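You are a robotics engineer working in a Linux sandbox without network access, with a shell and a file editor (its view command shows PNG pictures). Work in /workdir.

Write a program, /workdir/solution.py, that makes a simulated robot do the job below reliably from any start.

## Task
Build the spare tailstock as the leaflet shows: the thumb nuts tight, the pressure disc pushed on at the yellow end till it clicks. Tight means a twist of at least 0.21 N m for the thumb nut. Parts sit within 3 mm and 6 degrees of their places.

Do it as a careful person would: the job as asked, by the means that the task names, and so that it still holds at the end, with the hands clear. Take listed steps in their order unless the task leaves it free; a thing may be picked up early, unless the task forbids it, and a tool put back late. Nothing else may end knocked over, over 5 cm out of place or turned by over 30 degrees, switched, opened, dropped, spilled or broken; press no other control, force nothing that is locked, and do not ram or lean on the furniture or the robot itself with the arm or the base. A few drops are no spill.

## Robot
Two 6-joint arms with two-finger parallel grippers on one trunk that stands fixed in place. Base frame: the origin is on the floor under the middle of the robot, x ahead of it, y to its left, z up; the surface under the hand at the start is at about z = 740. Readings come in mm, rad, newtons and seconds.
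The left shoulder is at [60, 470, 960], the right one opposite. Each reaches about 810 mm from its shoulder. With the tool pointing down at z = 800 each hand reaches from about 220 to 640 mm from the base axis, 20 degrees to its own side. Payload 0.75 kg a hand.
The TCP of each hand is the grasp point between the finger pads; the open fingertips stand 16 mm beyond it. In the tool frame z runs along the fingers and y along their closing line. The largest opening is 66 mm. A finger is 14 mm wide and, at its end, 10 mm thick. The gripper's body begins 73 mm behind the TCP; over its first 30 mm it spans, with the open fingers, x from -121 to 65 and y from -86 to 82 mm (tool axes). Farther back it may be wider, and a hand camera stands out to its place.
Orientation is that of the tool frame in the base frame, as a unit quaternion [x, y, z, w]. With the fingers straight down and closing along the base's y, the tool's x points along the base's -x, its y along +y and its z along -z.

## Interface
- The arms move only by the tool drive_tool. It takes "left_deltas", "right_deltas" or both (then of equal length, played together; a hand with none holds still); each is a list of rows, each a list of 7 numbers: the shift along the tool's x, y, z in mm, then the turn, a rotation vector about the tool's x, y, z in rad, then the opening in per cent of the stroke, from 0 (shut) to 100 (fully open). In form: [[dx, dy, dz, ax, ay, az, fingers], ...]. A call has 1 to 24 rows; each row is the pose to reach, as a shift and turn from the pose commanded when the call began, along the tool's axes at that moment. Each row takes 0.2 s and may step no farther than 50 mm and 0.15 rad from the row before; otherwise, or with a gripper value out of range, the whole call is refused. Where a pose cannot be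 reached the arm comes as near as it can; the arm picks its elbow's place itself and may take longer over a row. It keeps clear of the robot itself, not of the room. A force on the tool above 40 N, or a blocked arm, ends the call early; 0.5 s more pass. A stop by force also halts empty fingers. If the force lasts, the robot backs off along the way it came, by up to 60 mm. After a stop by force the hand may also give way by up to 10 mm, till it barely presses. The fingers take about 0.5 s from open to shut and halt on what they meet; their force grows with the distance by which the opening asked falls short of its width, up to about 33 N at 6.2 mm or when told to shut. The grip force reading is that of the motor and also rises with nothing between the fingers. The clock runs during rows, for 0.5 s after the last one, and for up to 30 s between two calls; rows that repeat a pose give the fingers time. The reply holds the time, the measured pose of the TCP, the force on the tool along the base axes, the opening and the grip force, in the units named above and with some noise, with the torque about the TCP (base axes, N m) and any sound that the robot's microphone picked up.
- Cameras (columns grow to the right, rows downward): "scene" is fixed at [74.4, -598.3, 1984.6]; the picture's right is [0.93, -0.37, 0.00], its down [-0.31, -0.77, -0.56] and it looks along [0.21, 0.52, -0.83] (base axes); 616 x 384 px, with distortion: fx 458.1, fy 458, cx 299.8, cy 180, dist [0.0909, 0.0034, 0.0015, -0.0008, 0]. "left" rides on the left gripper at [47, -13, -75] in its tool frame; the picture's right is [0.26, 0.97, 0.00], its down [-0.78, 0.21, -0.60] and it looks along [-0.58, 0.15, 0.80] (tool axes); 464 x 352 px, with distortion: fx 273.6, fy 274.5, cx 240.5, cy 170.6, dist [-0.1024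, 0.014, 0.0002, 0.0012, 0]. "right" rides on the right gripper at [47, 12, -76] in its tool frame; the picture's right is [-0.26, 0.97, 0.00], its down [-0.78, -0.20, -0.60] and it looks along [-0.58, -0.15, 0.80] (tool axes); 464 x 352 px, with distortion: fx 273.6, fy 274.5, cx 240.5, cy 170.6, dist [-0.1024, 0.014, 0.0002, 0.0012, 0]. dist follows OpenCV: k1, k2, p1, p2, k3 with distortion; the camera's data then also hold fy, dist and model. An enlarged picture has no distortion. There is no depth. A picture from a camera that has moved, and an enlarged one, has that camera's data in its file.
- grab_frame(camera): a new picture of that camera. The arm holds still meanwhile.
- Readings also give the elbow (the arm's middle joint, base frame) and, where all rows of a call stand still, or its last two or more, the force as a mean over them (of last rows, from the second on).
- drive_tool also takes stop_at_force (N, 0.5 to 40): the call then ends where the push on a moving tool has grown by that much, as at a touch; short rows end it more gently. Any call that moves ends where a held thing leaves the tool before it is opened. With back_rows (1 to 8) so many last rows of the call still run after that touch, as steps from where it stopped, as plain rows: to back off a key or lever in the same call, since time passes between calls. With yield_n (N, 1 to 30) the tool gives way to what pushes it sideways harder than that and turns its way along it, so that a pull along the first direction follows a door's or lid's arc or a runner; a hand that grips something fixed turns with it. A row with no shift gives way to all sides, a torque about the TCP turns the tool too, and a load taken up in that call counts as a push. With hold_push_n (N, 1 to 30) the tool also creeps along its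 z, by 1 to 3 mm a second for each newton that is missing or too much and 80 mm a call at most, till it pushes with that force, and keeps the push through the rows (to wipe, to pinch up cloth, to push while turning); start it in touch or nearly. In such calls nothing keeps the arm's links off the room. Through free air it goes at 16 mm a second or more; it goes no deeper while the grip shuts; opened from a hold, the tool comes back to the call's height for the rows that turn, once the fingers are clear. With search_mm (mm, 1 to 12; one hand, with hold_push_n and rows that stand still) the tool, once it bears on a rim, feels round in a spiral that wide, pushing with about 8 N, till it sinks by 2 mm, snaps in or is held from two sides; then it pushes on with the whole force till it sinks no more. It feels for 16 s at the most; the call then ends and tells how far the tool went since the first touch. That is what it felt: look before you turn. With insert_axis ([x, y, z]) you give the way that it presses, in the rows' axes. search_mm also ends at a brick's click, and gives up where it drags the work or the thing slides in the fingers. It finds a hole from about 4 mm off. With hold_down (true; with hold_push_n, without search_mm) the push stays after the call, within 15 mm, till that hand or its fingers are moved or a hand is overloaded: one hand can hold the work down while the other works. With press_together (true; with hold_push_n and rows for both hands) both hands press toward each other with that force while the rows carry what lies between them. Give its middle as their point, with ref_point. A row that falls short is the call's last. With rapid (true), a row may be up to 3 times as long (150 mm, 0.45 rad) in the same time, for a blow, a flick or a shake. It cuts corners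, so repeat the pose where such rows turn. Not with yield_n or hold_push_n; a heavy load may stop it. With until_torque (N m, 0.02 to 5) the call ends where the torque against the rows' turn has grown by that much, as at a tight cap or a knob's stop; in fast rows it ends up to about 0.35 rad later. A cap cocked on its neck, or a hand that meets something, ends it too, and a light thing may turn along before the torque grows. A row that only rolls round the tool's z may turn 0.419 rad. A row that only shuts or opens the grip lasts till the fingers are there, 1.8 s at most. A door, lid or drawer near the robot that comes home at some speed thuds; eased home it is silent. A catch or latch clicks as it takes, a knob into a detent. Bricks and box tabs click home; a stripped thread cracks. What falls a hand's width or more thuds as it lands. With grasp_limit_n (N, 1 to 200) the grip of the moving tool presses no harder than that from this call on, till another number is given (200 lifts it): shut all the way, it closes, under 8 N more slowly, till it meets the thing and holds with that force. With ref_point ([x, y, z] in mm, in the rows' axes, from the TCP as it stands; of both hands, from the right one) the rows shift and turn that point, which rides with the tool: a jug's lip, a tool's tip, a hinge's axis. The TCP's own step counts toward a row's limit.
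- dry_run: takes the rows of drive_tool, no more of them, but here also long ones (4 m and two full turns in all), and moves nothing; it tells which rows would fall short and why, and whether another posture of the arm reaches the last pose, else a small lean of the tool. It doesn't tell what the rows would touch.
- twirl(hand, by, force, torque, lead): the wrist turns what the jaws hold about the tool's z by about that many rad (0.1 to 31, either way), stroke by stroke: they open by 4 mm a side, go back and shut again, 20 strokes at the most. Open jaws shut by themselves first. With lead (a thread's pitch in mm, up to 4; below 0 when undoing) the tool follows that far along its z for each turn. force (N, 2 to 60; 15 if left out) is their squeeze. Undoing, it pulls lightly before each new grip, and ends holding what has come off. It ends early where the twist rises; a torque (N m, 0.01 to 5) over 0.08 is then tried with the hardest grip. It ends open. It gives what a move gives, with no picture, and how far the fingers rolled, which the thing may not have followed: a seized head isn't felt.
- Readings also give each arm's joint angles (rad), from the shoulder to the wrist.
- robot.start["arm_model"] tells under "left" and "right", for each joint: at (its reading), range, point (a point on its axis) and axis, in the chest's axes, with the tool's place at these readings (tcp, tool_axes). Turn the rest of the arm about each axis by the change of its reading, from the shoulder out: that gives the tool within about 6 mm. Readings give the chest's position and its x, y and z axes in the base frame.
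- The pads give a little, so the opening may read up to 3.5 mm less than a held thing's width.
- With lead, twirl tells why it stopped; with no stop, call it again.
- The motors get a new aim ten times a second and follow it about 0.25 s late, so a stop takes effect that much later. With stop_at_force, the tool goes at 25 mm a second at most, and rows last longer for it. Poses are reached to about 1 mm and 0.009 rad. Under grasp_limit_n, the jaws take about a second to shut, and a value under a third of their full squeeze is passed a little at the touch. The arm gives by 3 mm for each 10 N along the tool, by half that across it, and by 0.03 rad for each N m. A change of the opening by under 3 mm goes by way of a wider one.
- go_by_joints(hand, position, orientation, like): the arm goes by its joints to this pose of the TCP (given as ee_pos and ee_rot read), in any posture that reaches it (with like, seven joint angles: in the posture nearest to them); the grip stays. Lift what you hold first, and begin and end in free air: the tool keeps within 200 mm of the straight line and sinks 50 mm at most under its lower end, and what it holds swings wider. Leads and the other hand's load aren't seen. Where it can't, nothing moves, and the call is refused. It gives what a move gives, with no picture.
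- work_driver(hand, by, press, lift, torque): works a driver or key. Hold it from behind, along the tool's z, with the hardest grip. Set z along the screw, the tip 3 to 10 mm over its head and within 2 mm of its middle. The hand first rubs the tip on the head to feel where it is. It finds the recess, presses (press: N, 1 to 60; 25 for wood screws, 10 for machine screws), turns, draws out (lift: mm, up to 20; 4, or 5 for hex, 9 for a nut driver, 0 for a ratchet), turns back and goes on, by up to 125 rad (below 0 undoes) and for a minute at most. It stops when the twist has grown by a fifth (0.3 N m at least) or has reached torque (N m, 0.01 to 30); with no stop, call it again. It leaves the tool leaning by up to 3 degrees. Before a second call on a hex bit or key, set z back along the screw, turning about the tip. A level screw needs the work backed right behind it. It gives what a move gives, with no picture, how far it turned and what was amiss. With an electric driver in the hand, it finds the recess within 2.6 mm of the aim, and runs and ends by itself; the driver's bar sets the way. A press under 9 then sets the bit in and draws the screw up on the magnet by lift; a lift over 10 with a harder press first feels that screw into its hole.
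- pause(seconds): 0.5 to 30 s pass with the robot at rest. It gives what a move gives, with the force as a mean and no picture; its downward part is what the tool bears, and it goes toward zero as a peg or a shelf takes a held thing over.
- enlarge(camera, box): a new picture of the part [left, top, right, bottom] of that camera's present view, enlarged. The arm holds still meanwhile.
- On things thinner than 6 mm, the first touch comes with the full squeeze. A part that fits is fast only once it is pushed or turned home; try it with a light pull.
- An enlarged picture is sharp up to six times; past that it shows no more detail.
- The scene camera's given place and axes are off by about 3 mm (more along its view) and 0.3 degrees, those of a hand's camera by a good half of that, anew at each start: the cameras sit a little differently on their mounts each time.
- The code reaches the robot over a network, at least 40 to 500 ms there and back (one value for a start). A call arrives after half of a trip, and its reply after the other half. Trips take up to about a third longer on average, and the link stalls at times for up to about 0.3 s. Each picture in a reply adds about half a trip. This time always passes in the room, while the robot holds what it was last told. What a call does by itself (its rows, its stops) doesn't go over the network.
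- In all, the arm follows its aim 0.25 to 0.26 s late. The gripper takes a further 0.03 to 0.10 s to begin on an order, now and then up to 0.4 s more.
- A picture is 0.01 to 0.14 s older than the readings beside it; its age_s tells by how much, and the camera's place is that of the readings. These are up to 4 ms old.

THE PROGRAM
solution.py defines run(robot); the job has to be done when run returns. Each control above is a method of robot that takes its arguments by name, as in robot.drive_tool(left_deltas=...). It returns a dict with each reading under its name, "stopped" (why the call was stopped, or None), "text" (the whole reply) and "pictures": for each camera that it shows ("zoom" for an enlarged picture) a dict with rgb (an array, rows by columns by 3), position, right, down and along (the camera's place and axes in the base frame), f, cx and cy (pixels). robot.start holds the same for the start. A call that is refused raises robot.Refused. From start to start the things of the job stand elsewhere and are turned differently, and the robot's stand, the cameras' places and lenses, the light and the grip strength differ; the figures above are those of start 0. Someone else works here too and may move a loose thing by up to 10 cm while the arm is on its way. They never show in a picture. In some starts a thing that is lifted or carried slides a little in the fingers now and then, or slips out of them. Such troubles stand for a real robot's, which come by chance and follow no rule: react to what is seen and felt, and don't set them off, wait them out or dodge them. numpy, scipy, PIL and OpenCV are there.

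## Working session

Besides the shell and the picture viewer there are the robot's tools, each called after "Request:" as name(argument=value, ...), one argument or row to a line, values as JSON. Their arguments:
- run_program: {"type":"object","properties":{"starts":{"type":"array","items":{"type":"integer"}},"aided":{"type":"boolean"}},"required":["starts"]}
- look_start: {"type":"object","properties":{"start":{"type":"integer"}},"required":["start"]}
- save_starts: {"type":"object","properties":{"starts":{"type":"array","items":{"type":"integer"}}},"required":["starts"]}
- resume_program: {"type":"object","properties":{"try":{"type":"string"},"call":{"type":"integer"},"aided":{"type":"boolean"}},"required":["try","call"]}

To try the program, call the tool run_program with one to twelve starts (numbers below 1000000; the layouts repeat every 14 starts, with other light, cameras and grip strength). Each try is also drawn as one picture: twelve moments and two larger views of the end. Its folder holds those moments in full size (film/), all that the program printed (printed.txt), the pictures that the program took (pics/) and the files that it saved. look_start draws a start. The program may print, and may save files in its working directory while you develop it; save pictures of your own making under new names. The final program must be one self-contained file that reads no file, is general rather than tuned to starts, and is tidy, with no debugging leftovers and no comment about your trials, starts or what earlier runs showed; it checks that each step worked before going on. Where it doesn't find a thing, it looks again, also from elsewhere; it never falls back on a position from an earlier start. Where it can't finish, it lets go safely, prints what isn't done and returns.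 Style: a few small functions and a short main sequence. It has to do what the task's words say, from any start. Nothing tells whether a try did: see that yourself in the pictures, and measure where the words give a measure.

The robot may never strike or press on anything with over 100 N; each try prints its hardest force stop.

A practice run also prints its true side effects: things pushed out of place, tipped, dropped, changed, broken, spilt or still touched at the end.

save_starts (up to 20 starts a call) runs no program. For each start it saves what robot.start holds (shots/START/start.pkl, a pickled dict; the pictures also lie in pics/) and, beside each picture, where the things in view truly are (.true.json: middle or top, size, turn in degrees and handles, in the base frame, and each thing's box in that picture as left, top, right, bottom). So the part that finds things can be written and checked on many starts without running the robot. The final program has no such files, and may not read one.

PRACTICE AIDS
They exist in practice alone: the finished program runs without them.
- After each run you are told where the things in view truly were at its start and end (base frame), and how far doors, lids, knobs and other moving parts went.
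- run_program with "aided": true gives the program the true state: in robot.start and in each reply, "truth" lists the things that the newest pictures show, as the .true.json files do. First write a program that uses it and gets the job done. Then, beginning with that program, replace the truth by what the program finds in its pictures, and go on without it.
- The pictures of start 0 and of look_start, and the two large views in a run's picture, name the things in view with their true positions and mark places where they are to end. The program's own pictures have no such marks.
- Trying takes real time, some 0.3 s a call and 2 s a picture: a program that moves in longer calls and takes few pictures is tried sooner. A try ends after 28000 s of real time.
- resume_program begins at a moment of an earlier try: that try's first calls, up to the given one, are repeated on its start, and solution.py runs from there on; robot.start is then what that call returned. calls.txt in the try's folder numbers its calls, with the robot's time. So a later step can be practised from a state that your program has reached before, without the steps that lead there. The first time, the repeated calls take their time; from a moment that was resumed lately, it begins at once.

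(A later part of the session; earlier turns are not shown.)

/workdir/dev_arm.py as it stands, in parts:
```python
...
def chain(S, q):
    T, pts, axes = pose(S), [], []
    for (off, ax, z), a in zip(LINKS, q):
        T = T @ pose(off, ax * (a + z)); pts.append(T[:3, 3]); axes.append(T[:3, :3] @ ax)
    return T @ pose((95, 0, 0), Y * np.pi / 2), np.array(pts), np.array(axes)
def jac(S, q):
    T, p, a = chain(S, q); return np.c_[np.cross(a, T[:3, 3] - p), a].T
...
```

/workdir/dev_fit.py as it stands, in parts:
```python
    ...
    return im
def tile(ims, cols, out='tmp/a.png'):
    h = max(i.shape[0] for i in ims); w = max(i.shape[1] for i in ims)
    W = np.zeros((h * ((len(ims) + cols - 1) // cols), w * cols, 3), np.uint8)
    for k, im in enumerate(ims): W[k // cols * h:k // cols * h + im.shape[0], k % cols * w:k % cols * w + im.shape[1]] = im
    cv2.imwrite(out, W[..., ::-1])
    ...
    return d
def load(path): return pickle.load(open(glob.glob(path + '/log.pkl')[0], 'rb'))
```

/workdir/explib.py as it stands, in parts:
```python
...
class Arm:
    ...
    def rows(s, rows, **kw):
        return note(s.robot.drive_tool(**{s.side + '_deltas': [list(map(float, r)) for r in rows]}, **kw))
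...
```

Request:
run_program(
  starts=[12],
)

```text
start 12: the program ran to its end; ended at 187 s after 126 calls; force stops 0; side effects: none; picture: runs/009_start12/film.png
truly, at the start (base frame, mm): 
truly, at the end (base frame, mm): 
clock: 1.5
left_ee_pos: [441.0, 154.3, 892.9]
left_ee_rot: [0.002, 1.0, 0.007, -0.01]
left_wrist_force: [-12.1, 10.8, -1.4]
left_moment: [0.18, 0.35, 0.0]
left_gripper_width: 66.2
left_finger_force: 0.1
left_joint angles: [0.691, 0.571, 0.0, 1.295, 0.002, 1.3, 0.686]
left_elbow: [224.4, 338.4, 1180.3]
right_ee_pos: [353.7, -4.9, 982.3]
right_ee_rot: [-0.001, 1.0, -0.008, -0.005]
right_wrist_force: [2.8, 4.8, 2.8]
right_moment: [0.05, -0.06, -0.03]
right_gripper_width: 66.2
right_finger_force: 0.1
right_joint angles: [1.009, 0.824, 0.0, 0.539, 0.0, 1.798, 1.005]
right_elbow: [200.6, -249.0, 1121.0]
chest position: [0.4, 0.9, 959.3]
chest axes: [[1.0, 0.0, 0.0], [0.0, 1.0, 0.0], [0.0, 0.0, 1.0]]
clock: 95.7
left_ee_pos: [301.3, 469.5, 994.3]
left_ee_rot: [0.0, 1.0, 0.002, -0.009]
left_wrist_force: [10.1, -1.7, 0.8]
left_moment: [0.02, -0.2, 0.01]
left_gripper_width: 66.2
left_finger_force: 0.1
left_joint angles: [0.003, -0.351, 0.0, 2.147, -0.003, 1.365, 0.003]
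left_elbow: [13.1, 471.9, 1259.6]
right_ee_pos: [327.1, -349.0, 892.7]
right_ee_rot: [0.0, 1.0, -0.005, -0.012]
right_wrist_force: [10.8, 6.0, -1.3]
right_moment: [-0.13, 0.24, -0.05]
right_gripper_width: 66.2
right_finger_force: 0.1
right_joint angles: [0.422, -0.026, 0.0, 2.197, 0.002, 0.997, 0.421]
right_elbow: [106.4, -445.5, 1260.8]
chest position: [0.4, 0.9, 959.3]
chest axes: [[1.0, 0.0, 0.0], [0.0, 1.0, 0.0], [0.0, 0.0, 1.0]]
```

```bash
cd /workdir; cat src/a_geom.py dev_arm.py > dev_armx.py; cat > t7.py <<'EOF'
from dev_armx import *
import sys
np.set_printoptions(suppress=True, linewidth=200, precision=1)
log = pickle.load(open(sys.argv[1] + '/log.pkl', 'rb'))
import matplotlib; matplotlib.use('Agg'); import matplotlib.pyplot as plt
fig, ax = plt.subplots(4, 6, figsize=(18, 10))
for n, side in enumerate(('left', 'right')):
    S = np.array([60, 470 if side == 'left' else -470, 960.])
    L = [l for l in log if l['side'] == side]; q0 = L[0]['cmd']
    for l in L:
        l['tau'] = jac(S, l['q']).T @ np.r_[np.array(l['r'].get(side + '_mean force', l['r'][side + '_wrist_force'])) / 1000, l['r'][side + '_moment']]
        if l['tag'] != 'ramp': print(side, l['tag'], (l['q'] - l['cmd']) * 1000, chain(S, l['q'])[0][:3, 3] - chain(S, l['cmd'])[0][:3, 3], np.round(l['tau'], 2).tolist())
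    R = [l for l in L if l['tag'] == 'ramp']
    for j in range(6):
        ax[2 * n, j].plot([(l['cmd'] - q0)[j] * 1000 for l in R], [(l['q'] - l['cmd'])[j] * 1000 for l in R], '.-'); ax[2 * n, j].grid()
        ax[2 * n + 1, j].plot([(l['q'] - l['cmd'])[j] * 1000 for l in L[:-1]], [l['tau'][j] for l in L[:-1]], '.'); ax[2 * n + 1, j].grid()
plt.tight_layout(); plt.savefig('tmp/a.png', dpi=80)
EOF
python3 t7.py runs/009_start12
```

```text
Traceback (most recent call last):
  File "/workdir/t7.py", line 5, in <module>
    import matplotlib; matplotlib.use('Agg'); import matplotlib.pyplot as plt
    ^^^^^^^^^^^^^^^^^
ModuleNotFoundError: No module named 'matplotlib'
```

View /workdir/tmp/a.png

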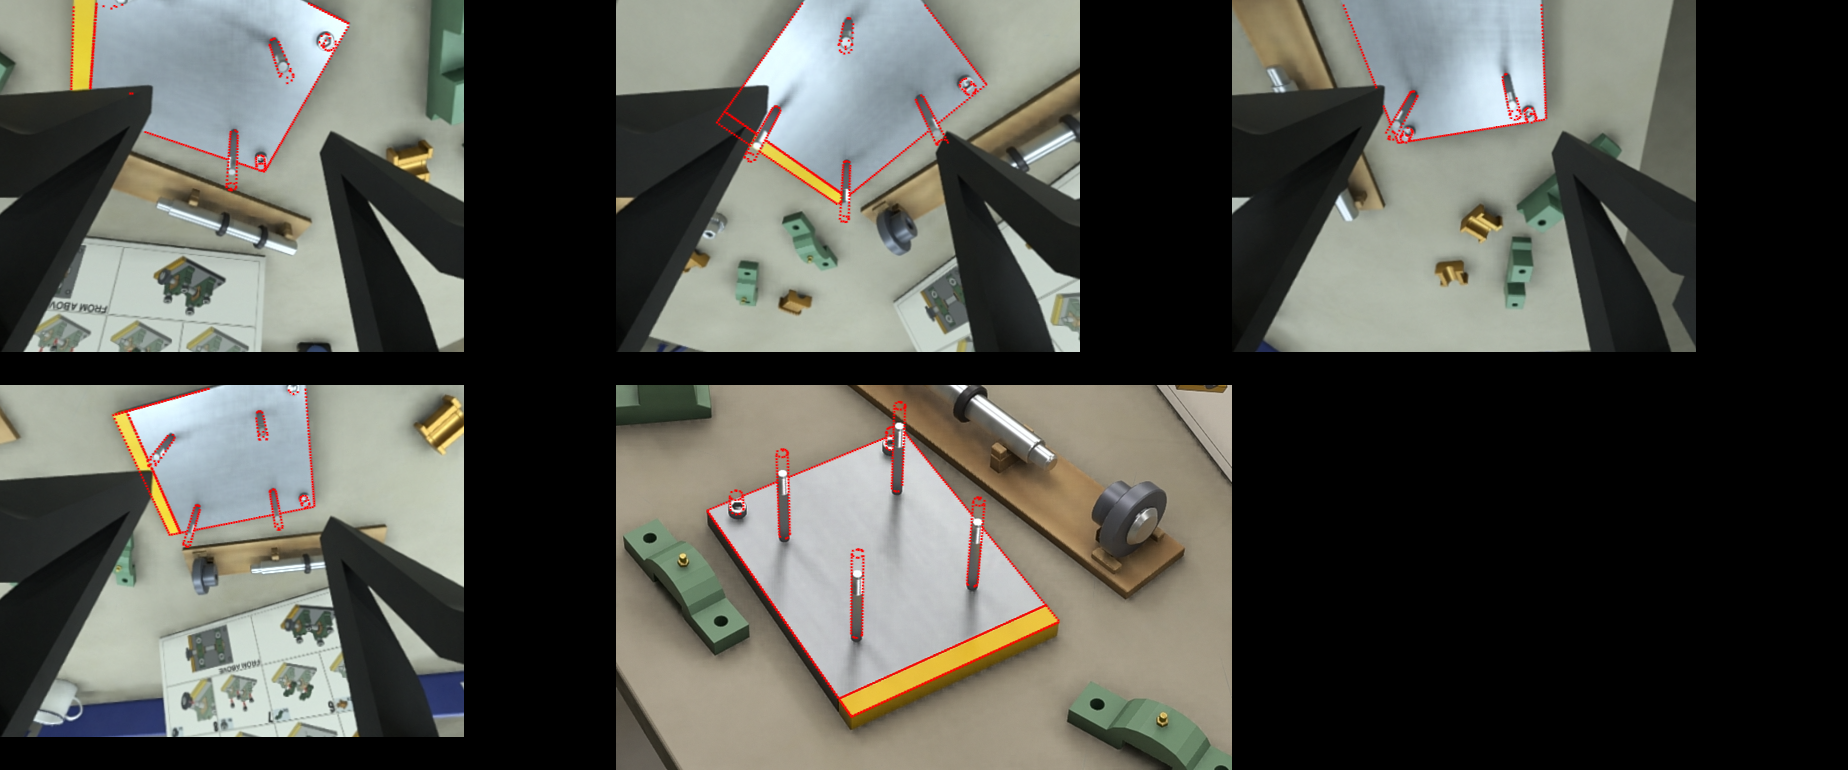

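```bash
cd /workdir; cat > plot.py <<'EOF'
import cv2, numpy as np
def plot(x, y, line=True, title='', size=(230, 200)):
    x, y = np.array(x, float), np.array(y, float); W, H = size
    im = np.full((H, W, 3), 255, np.uint8)
    x0, x1, y0, y1 = x.min(), x.max() + 1e-9, y.min(), y.max() + 1e-9
    px = lambda a, b: (int(15 + (a - x0) / (x1 - x0) * (W - 30)), int(H - 15 - (b - y0) / (y1 - y0) * (H - 40)))
    cv2.line(im, px(x0, 0), px(x1, 0), (200, 200, 200)); cv2.line(im, px(0, y0), px(0, y1), (200, 200, 200))
    for i in range(len(x)):
        cv2.circle(im, px(x[i], y[i]), 2, (200, 0, 0), -1)
        if line and i: cv2.line(im, px(x[i - 1], y[i - 1]), px(x[i], y[i]), (0, 0, 200))
    cv2.putText(im, f'{title} x {x0:.3g}..{x1:.3g} y {y0:.3g}..{y1:.3g}', (2, 12), 0, .36, (0, 0, 0)); cv2.rectangle(im, (0, 0), (W - 1, H - 1), (0, 0, 0))
    return im
EOF
cat > t7.py <<'EOF'
from dev_armx import *
from plot import plot
import sys
np.set_printoptions(suppress=True, linewidth=200, precision=1)
log = pickle.load(open(sys.argv[1] + '/log.pkl', 'rb')); rows = []
for n, side in enumerate(('left', 'right')):
    S = np.array([60, 470 if side == 'left' else -470, 960.])
    L = [l for l in log if l['side'] == side]; q0 = L[0]['cmd']
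    for l in L:
        l['tau'] = jac(S, l['q']).T @ np.r_[np.array(l['r'].get(side + '_mean force', l['r'][side + '_wrist_force'])) / 1000, l['r'][side + '_moment']]
        if l['tag'] != 'ramp': print(side, l['tag'], (l['q'] - l['cmd']) * 1000, chain(S, l['q'])[0][:3, 3] - chain(S, l['cmd'])[0][:3, 3], np.round(l['tau'], 2).tolist())
    R = [l for l in L if l['tag'] == 'ramp']
    rows.append(np.hstack([plot([(l['cmd'] - q0)[j] * 1000 for l in R], [(l['q'] - l['cmd'])[j] * 1000 for l in R], title=f'lag{j}') for j in range(6)]))
    rows.append(np.hstack([plot([(l['q'] - l['cmd'])[j] * 1000 for l in L[:-1]], [l['tau'][j] for l in L[:-1]], False, f'tau{j}') for j in range(6)]))
cv2.imwrite('tmp/a.png', np.vstack(rows))
EOF
python3 t7.py runs/009_start12
```

```text
left jump [ 2.5  2.2 19.7 -2.   2.6  7.5] [-4.3  4.6 -6.7] [0.3, 2.16, 5.43, 0.04, 3.61, 0.0]
left creep [ 2.5  3.2 16.7 -2.   1.6  5.5] [-3.5  4.  -6.3] [0.21, 1.66, 5.33, 0.04, 3.75, 0.03]
left creep [ 2.5  5.2 16.7 -2.   1.6  5.5] [-3.6  4.1 -7.3] [0.26, 1.32, 4.68, 0.0, 3.35, 0.0]
left creep [ 0.5  5.2 14.7 -2.   1.6  5.5] [-3.8  2.9 -6.8] [0.06, 1.07, 4.09, -0.03, 2.99, 0.03]
left creep [ 0.5  5.2 12.7 -2.   1.6  5.5] [-3.3  2.6 -6.2] [0.18, 0.92, 3.71, 0.0, 2.76, 0.01]
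left creep [ 0.5  5.2 12.7 -2.  -0.4  5.5] [-3.   2.3 -6.2] [0.19, 0.7, 3.27, -0.02, 2.48, -0.02]
left creep [ 0.5  5.2 12.7 -2.  -0.4  5.5] [-3.   2.3 -6.2] [0.09, 0.51, 2.94, -0.01, 2.3, 0.05]
left creep [ 0.5  7.2  9.7 -2.  -0.4  5.5] [-2.5  1.9 -6.4] [0.02, 0.14, 2.15, -0.01, 1.78, 0.04]
left creep2 [-1.5  7.2 12.7 -0.  -2.4 -1.5] [-3.2  1.7 -7.2] [-0.27, 1.85, 5.42, -0.22, 3.27, -0.05]
left creep2 [-1.5  7.2 10.7 -0.  -2.4 -1.5] [-2.8  1.3 -6.6] [-0.19, 1.65, 4.92, -0.21, 3.01, -0.1]
left creep2 [-1.5  7.2  9.7 -0.  -0.4 -1.5] [-2.9  1.4 -6.4] [-0.16, 1.31, 4.33, -0.14, 2.69, -0.05]
left creep2 [-1.5  9.2  9.7 -0.  -0.4 -1.5] [-3.   1.5 -7.4] [-0.14, 1.18, 3.94, -0.21, 2.45, -0.11]
left dither1 [ 0.6 25.2  8.1 -3.6  0.6  6. ] [ -3.5   2.4 -14.8] [-0.2, 0.09, -0.65, -0.0, -0.29, 0.04]
left dither1 [-0.1 24.   4.2 -0.  -0.1 -0.2] [ -2.3   1.8 -13.3] [-0.2, 1.97, 2.98, 0.01, 1.26, -0.0]
left dither1 [ 0.3 36.5  0.4  1.   2.7 -1.8] [ -1.9   2.2 -18.6] [0.37, 1.27, -0.8, 0.27, -1.47, 0.05]
left dither1 [ 1.3 17.6  5.6 -3.5  2.5  6.2] [ -2.6   2.1 -10.4] [0.48, 0.58, 1.72, 0.16, 1.2, 0.02]
left dither1 [-1.1 31.8  7.8 -2.2 -5.6  2.2] [ -3.1   1.3 -18.2] [-0.2, 0.89, -0.39, -0.06, -0.99, -0.01]
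left dither2 [-1.4 24.3  3.1  0.9  1.3 -2.9] [ -2.4   1.4 -13. ] [0.06, 1.13, 2.14, 0.1, 1.06, 0.02]
left dither2 [ 0.3 28.1  7.9 -1.4  4.4  3.8] [ -4.    3.2 -16.3] [-0.01, 1.94, 2.26, 0.01, 0.9, -0.02]
left dither2 [-0.7 26.5  5.7 -0.3  1.7 -2.9] [ -3.3   2.1 -14.6] [0.17, 0.19, -0.18, -0.03, -0.13, -0.04]
left dither2 [ 3.4 24.5  7.3 -0.9 -0.4  2.6] [ -2.2   3.7 -14.2] [0.09, -0.14, -0.76, -0.05, -0.28, -0.0]
left dither2 [ 0.8 24.3  8.2 -1.4  1.3  3.4] [ -3.2   3.  -14.5] [-0.42, -0.8, -3.21, -0.08, -1.96, 0.0]
left jump [-5.  23.3 -6.2  3.  -1.6 -5. ] [ 2.9 -0.6 -3.8] [-0.12, -0.59, -3.96, -0.07, -2.57, -0.02]
right jump [ 3.8 26.8 -1.1  2.   0.7  2.8] [-1.9  0.7 -7.6] [0.25, -0.18, -3.96, 0.19, -2.19, 0.05]
right creep [ 2.8 24.8  0.9  2.   0.7  0.8] [-2.3  0.2 -7.5] [0.2, -0.08, -3.49, 0.16, -1.92, 0.03]
right creep [ 2.8 24.8  0.9  2.   0.7  0.8] [-2.3  0.2 -7.5] [0.23, -0.0, -3.23, 0.22, -1.84, 0.07]
right creep [ 2.8 24.8  2.9  2.   0.7  0.8] [-3.  -0.1 -8. ] [0.12, 0.07, -3.07, 0.15, -1.79, 0.06]
right creep [ 0.8 24.8  2.9  2.  -1.3  0.8] [-2.4 -0.5 -8. ] [0.11, 0.15, -2.7, 0.11, -1.62, 0.02]
right creep [ 0.8 22.8  2.9  2.  -1.3  0.8] [-2.3 -0.4 -7.4] [0.16, 0.21, -2.45, 0.13, -1.5, 0.02]
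right creep [ 0.8 22.8  4.9  2.  -1.3  0.8] [-3.  -0.7 -7.9] [0.13, 0.18, -2.33, 0.16, -1.43, 0.08]
right creep [ 0.8 21.8  4.9  2.  -1.3  0.8] [-2.9 -0.7 -7.6] [0.13, 0.3, -1.85, 0.08, -1.25, 0.01]
right creep2 [-1.2 -1.2 11.9 -0.  -5.3 -6.2] [-2.8 -1.6 -2.6] [-0.01, 0.91, 3.86, -0.07, 1.71, -0.02]
right creep2 [-1.2 -1.2 11.9 -0.  -5.3 -6.2] [-2.8 -1.6 -2.6] [-0.07, 0.77, 3.43, -0.06, 1.55, 0.0]
right creep2 [-1.2 -1.2  9.9 -0.  -5.3 -6.2] [-2.1 -1.3 -2.1] [-0.07, 0.62, 3.03, -0.08, 1.39, 0.0]
right creep2 [-1.2  0.8  9.9 -0.  -5.3 -6.2] [-2.2 -1.4 -2.7] [-0.09, 0.42, 2.55, -0.09, 1.21, -0.01]
right dither1 [ 0.3 18.4  7.8  0.4 -4.2 -4.3] [-3.  -1.1 -7.1] [0.18, 0.32, -2.25, -0.03, -1.63, -0.05]
right dither1 [ 0.   9.  10.4  0.1 -2.1 -0.5] [-3.7 -1.7 -5.1] [-0.31, 0.92, 2.82, -0.19, 1.33, -0.01]
right dither1 [ 1.7 18.1  3.5  0.8  1.6  0.7] [-2.8 -0.6 -6. ] [0.36, 0.39, -0.99, 0.36, -0.58, 0.07]
right dither1 [-2.  12.8  5.   0.5 -0.6 -1.9] [-2.3 -1.5 -4.9] [-0.16, 0.61, -0.22, -0.14, -0.59, 0.01]
right dither1 [-1.1 13.4  6.2  1.6 -2.  -3.6] [-2.5 -1.1 -5.4] [-0.07, -0.34, -1.24, -0.01, -0.34, 0.05]
right dither2 [ 0.1 12.2  5.4  1.  -0.   1.3] [-2.6 -0.9 -4.9] [-0.4, -0.14, -1.24, -0.17, -0.41, 0.01]
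right dither2 [-1.6 14.6  7.   2.  -3.8 -5.1] [-2.3 -1.2 -6.2] [0.2, 0.34, 0.28, 0.05, -0.13, 0.0]
right dither2 [-0.8 12.9  5.8  2.2  0.4 -3.5] [-2.8 -1.1 -5.2] [0.02, 0.11, -1.0, -0.06, -0.66, -0.01]
right dither2 [-2.5 10.   9.6  0.4 -2.2 -4.3] [-3.2 -2.  -5.4] [0.23, 0.29, -0.22, 0.14, -0.43, 0.02]
right dither2 [-2.6 13.2  4.6  1.1  2.1 -2.7] [-2.4 -1.7 -4.8] [-0.31, 0.64, 0.83, -0.08, -0.09, 0.0]
right jump [ 3.  25.3 11.8  2.  -4.6  2. ] [-1.3  1.1 -9.5] [0.02, 1.33, 1.64, 0.06, -0.36, 0.03]
```

View /workdir/tmp/a.png

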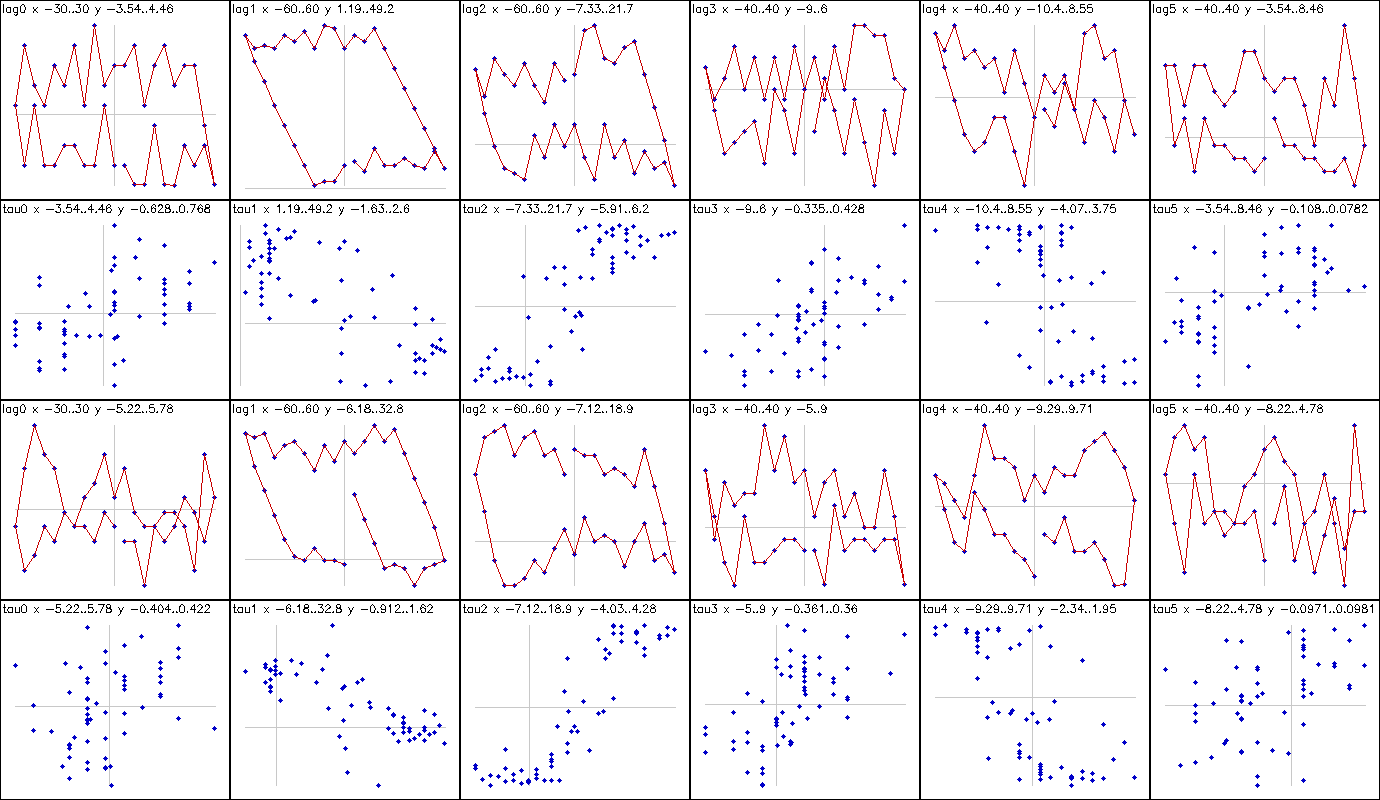

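```bash
cd /workdir && ls -la . src runs tmp | head -150 && cat src/a_geom.py && cat dev_arm.py
```

```text
.:
total 132
drwxr-xr-x  8 agent agent 4096 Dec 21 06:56 .
drwxr-xr-x 22 root  root  4096 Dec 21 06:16 ..
-rw-r--r--  1 agent agent  747 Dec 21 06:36 crop.py
-rw-r--r--  1 agent agent 2221 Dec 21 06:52 dev_arm.py
-rw-r--r--  1 agent agent 7472 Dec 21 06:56 dev_armx.py
-rw-r--r--  1 agent agent 7342 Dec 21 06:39 dev_fit.py
-rw-r--r--  1 agent agent 1009 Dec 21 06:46 dev_kin.py
-rw-r--r--  1 agent agent 4208 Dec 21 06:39 dev_models.py
-rw-r--r--  1 agent agent 1047 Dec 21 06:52 exp.py
-rw-r--r--  1 agent agent 3819 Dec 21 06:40 explib.py
-rw-r--r--  1 agent agent  736 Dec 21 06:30 lsheet.py
-rw-r--r--  1 agent agent 1258 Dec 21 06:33 ortho.py
drwxr-xr-x  2 agent agent 4096 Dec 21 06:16 pics
-rw-r--r--  1 agent agent  822 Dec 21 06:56 plot.py
drwxr-xr-x 22 agent agent 4096 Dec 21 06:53 runs
-rw-r--r--  1 agent agent  696 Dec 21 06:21 sheet.py
drwxr-xr-x 16 agent agent 4096 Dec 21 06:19 shots
-rw-r--r--  1 agent agent 8519 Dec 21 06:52 solution.py
drwxr-xr-x  2 agent agent 4096 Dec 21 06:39 src
drwxr-xr-x  3 agent agent 4096 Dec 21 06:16 start0
-rw-r--r--  1 agent agent  882 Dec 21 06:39 t1.py
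-rw-r--r--  1 agent agent  990 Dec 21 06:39 t2.py
-rw-r--r--  1 agent agent 1276 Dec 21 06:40 t3.py
-rw-r--r--  1 agent agent 1307 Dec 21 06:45 t4.py
-rw-r--r--  1 agent agent 2097 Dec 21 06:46 t5.py
-rw-r--r--  1 agent agent 2347 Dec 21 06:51 t6.py
-rw-r--r--  1 agent agent 1089 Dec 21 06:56 t7.py
drwxr-xr-x  2 agent agent 4096 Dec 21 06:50 tmp

runs:
total 88
drwxr-xr-x 22 agent agent 4096 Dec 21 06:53 .
drwxr-xr-x  8 agent agent 4096 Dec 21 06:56 ..
drwxr-xr-x  3 agent agent 4096 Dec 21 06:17 001_start0
drwxr-xr-x  4 agent agent 4096 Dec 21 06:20 003_start4
drwxr-xr-x  4 agent agent 4096 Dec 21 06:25 004_start3
drwxr-xr-x  4 agent agent 4096 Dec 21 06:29 005_start3
drwxr-xr-x  4 agent agent 4096 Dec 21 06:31 006_start0
drwxr-xr-x  4 agent agent 4096 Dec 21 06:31 006_start1
drwxr-xr-x  4 agent agent 4096 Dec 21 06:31 006_start2
drwxr-xr-x  4 agent agent 4096 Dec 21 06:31 006_start3
drwxr-xr-x  4 agent agent 4096 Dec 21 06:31 006_start4
drwxr-xr-x  4 agent agent 4096 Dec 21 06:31 006_start5
drwxr-xr-x  4 agent agent 4096 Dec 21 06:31 006_start6
drwxr-xr-x  4 agent agent 4096 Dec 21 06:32 007_start10
drwxr-xr-x  4 agent agent 4096 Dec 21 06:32 007_start11
drwxr-xr-x  4 agent agent 4096 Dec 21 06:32 007_start12
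drwxr-xr-x  4 agent agent 4096 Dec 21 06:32 007_start13
drwxr-xr-x  4 agent agent 4096 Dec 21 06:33 007_start7
drwxr-xr-x  4 agent agent 4096 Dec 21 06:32 007_start8
drwxr-xr-x  4 agent agent 4096 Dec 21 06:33 007_start9
drwxr-xr-x  4 agent agent 4096 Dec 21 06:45 008_start24
drwxr-xr-x  4 agent agent 4096 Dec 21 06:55 009_start12

src:
total 16
drwxr-xr-x 2 agent agent 4096 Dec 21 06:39 .
drwxr-xr-x 8 agent agent 4096 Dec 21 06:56 ..
-rw-r--r-- 1 agent agent 5251 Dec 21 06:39 a_geom.py

tmp:
total 7636
drwxr-xr-x 2 agent agent    4096 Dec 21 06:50 .
drwxr-xr-x 8 agent agent    4096 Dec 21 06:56 ..
-rw-r--r-- 1 agent agent  121416 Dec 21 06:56 a.png
-rw-r--r-- 1 agent agent   57370 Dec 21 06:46 kin.pkl
-rw-r--r-- 1 agent agent   57701 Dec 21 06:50 kin2.pkl
-rw-r--r-- 1 agent agent 1976335 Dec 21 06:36 o0.png
-rw-r--r-- 1 agent agent 1470352 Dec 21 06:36 o1.png
-rw-r--r-- 1 agent agent 1776479 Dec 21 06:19 sheet0.png
-rw-r--r-- 1 agent agent 1740134 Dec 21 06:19 sheet1.png
-rw-r--r-- 1 agent agent  597242 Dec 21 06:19 sheet2.png
import cv2
import numpy as np
from scipy.spatial import ConvexHull
from scipy.spatial.transform import Rotation

# ------------------------------------------------------------------ poses and solids

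X, Y, Z = np.eye(3)


def pose(shift=(0, 0, 0), turn=(0, 0, 0)):
    """A 4 x 4 pose from a shift (mm) and a rotation vector (rad)."""
    T = np.eye(4)
    T[:3, :3] = cv2.Rodrigues(np.array(turn, float))[0]
    T[:3, 3] = shift
    return T


def turned(axis, angle):
    return pose(turn=np.multiply(axis, angle))


def shifted(T, shift):
    return pose(shift) @ T


def inv(T):
    out = np.eye(4)
    out[:3, :3] = T[:3, :3].T
    out[:3, 3] = -T[:3, :3].T @ T[:3, 3]
    return out


def apply(T, points):
    return np.asarray(points) @ T[:3, :3].T + T[:3, 3]


def twist(T):
    """Shift and rotation vector of a pose, as six numbers."""
    return np.r_[T[:3, 3], Rotation.from_matrix(T[:3, :3]).as_rotvec()]


def norm(v, axis=-1):
    return np.linalg.norm(v, axis=axis)


def unit(v):
    return v / np.maximum(np.linalg.norm(v, axis=-1, keepdims=True), 1e-9)


def box(xs, ys, zs):
    return np.array([(x, y, z) for x in xs for y in ys for z in zs], float)


def prism(outline, ys):
    """A convex outline of (x, z) points, drawn out along y."""
    return np.array([(x, y, z) for x, z in outline for y in ys], float)


def lathe(profile, axis=2, at=(0, 0, 0), sides=24):
    """A convex profile of (radius, height) points, spun round the y or z axis."""
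    a = np.arange(sides) * 2 * np.pi / sides
    grow = 2 / (1 + np.cos(np.pi / sides))
    points = np.array([(grow * r * c, grow * r * s, h) for r, h in profile for c, s in zip(np.cos(a), np.sin(a))])
    return (points if axis == 2 else points[:, [0, 2, 1]]) + at


def both_sides(points, axis=0):
    return [points, points * (1 - 2 * np.eye(3)[axis])]


class Solid:
    """A union of convex pieces; each piece is given as (points, paint)."""

    def __init__(self, pieces):
        self.pieces = pieces
        self.vertices = np.vstack([points for points, _ in pieces])
        self.paints = np.array([paint for _, paint in pieces])
        planes, edges, normals, base = [], [], [], 0
        for points, _ in pieces:
            hull = ConvexHull(points)
            faces = hull.equations
            planes.append(faces[np.unique(faces.round(4) + 0.0, axis=0, return_index=True)[1]])
            for i, around in enumerate(hull.neighbors):
                for k, j in enumerate(around):
                    if j > i and faces[i, :3] @ faces[j, :3] < 0.99999:
                        edges.append(base + np.delete(hull.simplices[i], k))
                        normals.append(faces[[i, j], :3])
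            base += len(points)
        self.planes = np.vstack(planes).astype(np.float32)
        self.owner = np.repeat(np.arange(len(planes)), [len(p) for p in planes])
        self.starts = np.flatnonzero(np.diff(self.owner, prepend=-1))
        self.edges, self.normals = np.array(edges), np.array(normals)
        self.sharp = np.sum(self.normals[:, 0] * self.normals[:, 1], 1) < 0.88
        self.centre = (self.vertices.min(0) + self.vertices.max(0)) / 2
        self.radius = norm(self.vertices - self.centre).max()

    def cast(self, eye, rays):
        """Distance, face normal and paint where unit rays from the eye first meet the solid."""
        depth, normal, paint = np.full(len(rays), 1e6), np.zeros((len(rays), 3)), np.full(len(rays), -1)
        near = np.flatnonzero(norm(np.cross(rays, self.centre - eye)) < self.radius)
        if len(near):
            slope = self.planes[:, :3] @ rays[near].T.astype(np.float32) + np.float32(1e-12)
            t = -(self.planes[:, :3] @ eye + self.planes[:, 3]).astype(np.float32)[:, None] / slope
            entries = np.where(slope < 0, t, np.float32(-1e9))
            entry = np.maximum.reduceat(entries, self.starts)
            leave = np.minimum.reduceat(np.where(slope < 0, np.float32(1e9), t), self.starts)
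            entry[(entry > leave) | (entry < 0)] = 1e6
            piece = entry.argmin(0)
            depth[near] = entry.min(0)
            normal[near] = self.planes[np.where(self.owner[:, None] == piece, entries, -2e9).argmax(0), :3]
            paint[near] = self.paints[piece]
        return depth, normal, np.where(depth < 1e6, paint, -1)

    def outline(self, eye, step):
        """Points along the creases and contours that face the eye, as (edge's ends, share of the way)."""
        a, b = self.vertices[self.edges[:, 0]], self.vertices[self.edges[:, 1]]
        front = np.einsum('ijk,ik->ij', self.normals, eye - a) > 0
        shown = np.flatnonzero((front[:, 0] != front[:, 1]) | (self.sharp & front.any(1)))
        ends = np.cumsum(norm(np.cross(b[shown] - a[shown], unit(a[shown] - eye))))
        along = np.arange(step / 2, ends[-1], step)
        which = np.searchsorted(ends, along)
        lengths = np.diff(ends, prepend=0)[which]
        return self.edges[shown[which]], (1 - (ends[which] - along) / lengths)[:, None]

    def clearance(self, points):
        """Roughly how far each point lies outside the solid."""
        heights = self.planes[:, :3] @ points.T.astype(np.float32) + self.planes[:, 3:]
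        return np.maximum.reduceat(heights, self.starts).min(0)
import pickle, time
UPPER, FORE, HAND, KINK = np.hypot(300, 59.55), 300.0, 199.7, np.arctan2(59.55, 300)
LINKS = (((0, 0, 0), Z, 0), ((0, 0, 0), Y, 0), ((59.55, 0, 300), Y, -np.pi / 2), ((200, 0, 0), X, 0), ((100, 0, 0), Y, 0), ((104.7, 0, 0), X, 0))
def chain(S, q):
    T, pts, axes = pose(S), [], []
    for (off, ax, z), a in zip(LINKS, q):
        T = T @ pose(off, ax * (a + z)); pts.append(T[:3, 3]); axes.append(T[:3, :3] @ ax)
    return T @ pose((95, 0, 0), Y * np.pi / 2), np.array(pts), np.array(axes)
def jac(S, q):
    T, p, a = chain(S, q); return np.c_[np.cross(a, T[:3, 3] - p), a].T
def ik(S, T):
    w = T[:3, 3] - HAND * T[:3, 2] - S
    g = np.arccos(np.clip((w @ w - UPPER**2 - FORE**2) / (2 * UPPER * FORE), -1, 1))
    a1 = np.arctan2(np.hypot(w[0], w[1]), w[2]) - np.arctan2(FORE * np.sin(g), UPPER + FORE * np.cos(g))
    q1 = np.arctan2(w[1], w[0])
    M = (inv(turned(Z, q1) @ turned(Y, a1 + g - np.pi / 2)) @ T @ turned(Y, -np.pi / 2))
    return np.array([q1, a1 - KINK, g + KINK, np.arctan2(M[1, 0], -M[2, 0]), np.arccos(M[0, 0]), np.arctan2(M[0, 1], M[0, 2])])
DOWN = turned(Y, np.pi)
LOG = []
class JArm:
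    def __init__(s, robot, side):
        s.robot, s.side, s.g = robot, side, 100; s.S = np.array([60, 470 if side == 'left' else -470, 960.]); s.r = robot.start
    def q(s):
        q = s.r[s.side + '_joint angles']; m = -1 if s.side == 'left' else 1
        return np.array([m * q[0], q[1], q[3], m * q[4], q[5], m * q[6]])
    def fk(s, q): return chain(s.S, q)[0]
    def rec(s, tag):
        LOG.append(dict(tag=tag, side=s.side, q=s.q(), cmd=ik(s.S, s.cmd), r={k: v for k, v in s.r.items() if k not in ('pictures', 'text', 'truth')}))
    def jump(s, T):
        s.r = s.robot.go_by_joints(hand=s.side, position=T[:3, 3].tolist(), orientation=Rotation.from_matrix(T[:3, :3]).as_quat().tolist()); s.cmd = T; s.rec('jump')
    def play(s, qs, tag='', **kw):
        Ts = [s.fk(q) for q in qs]
        s.r = s.robot.drive_tool(**{s.side + '_deltas': [[*map(float, twist(inv(s.cmd) @ T)), s.g] for T in Ts]}, **kw); s.cmd = Ts[-1]; s.rec(tag)
        if s.r['stopped']: print('STOP', s.r['stopped'])
    def pause(s, t=.5, tag='pause'): s.r = s.robot.pause(seconds=t); s.rec(tag)
```

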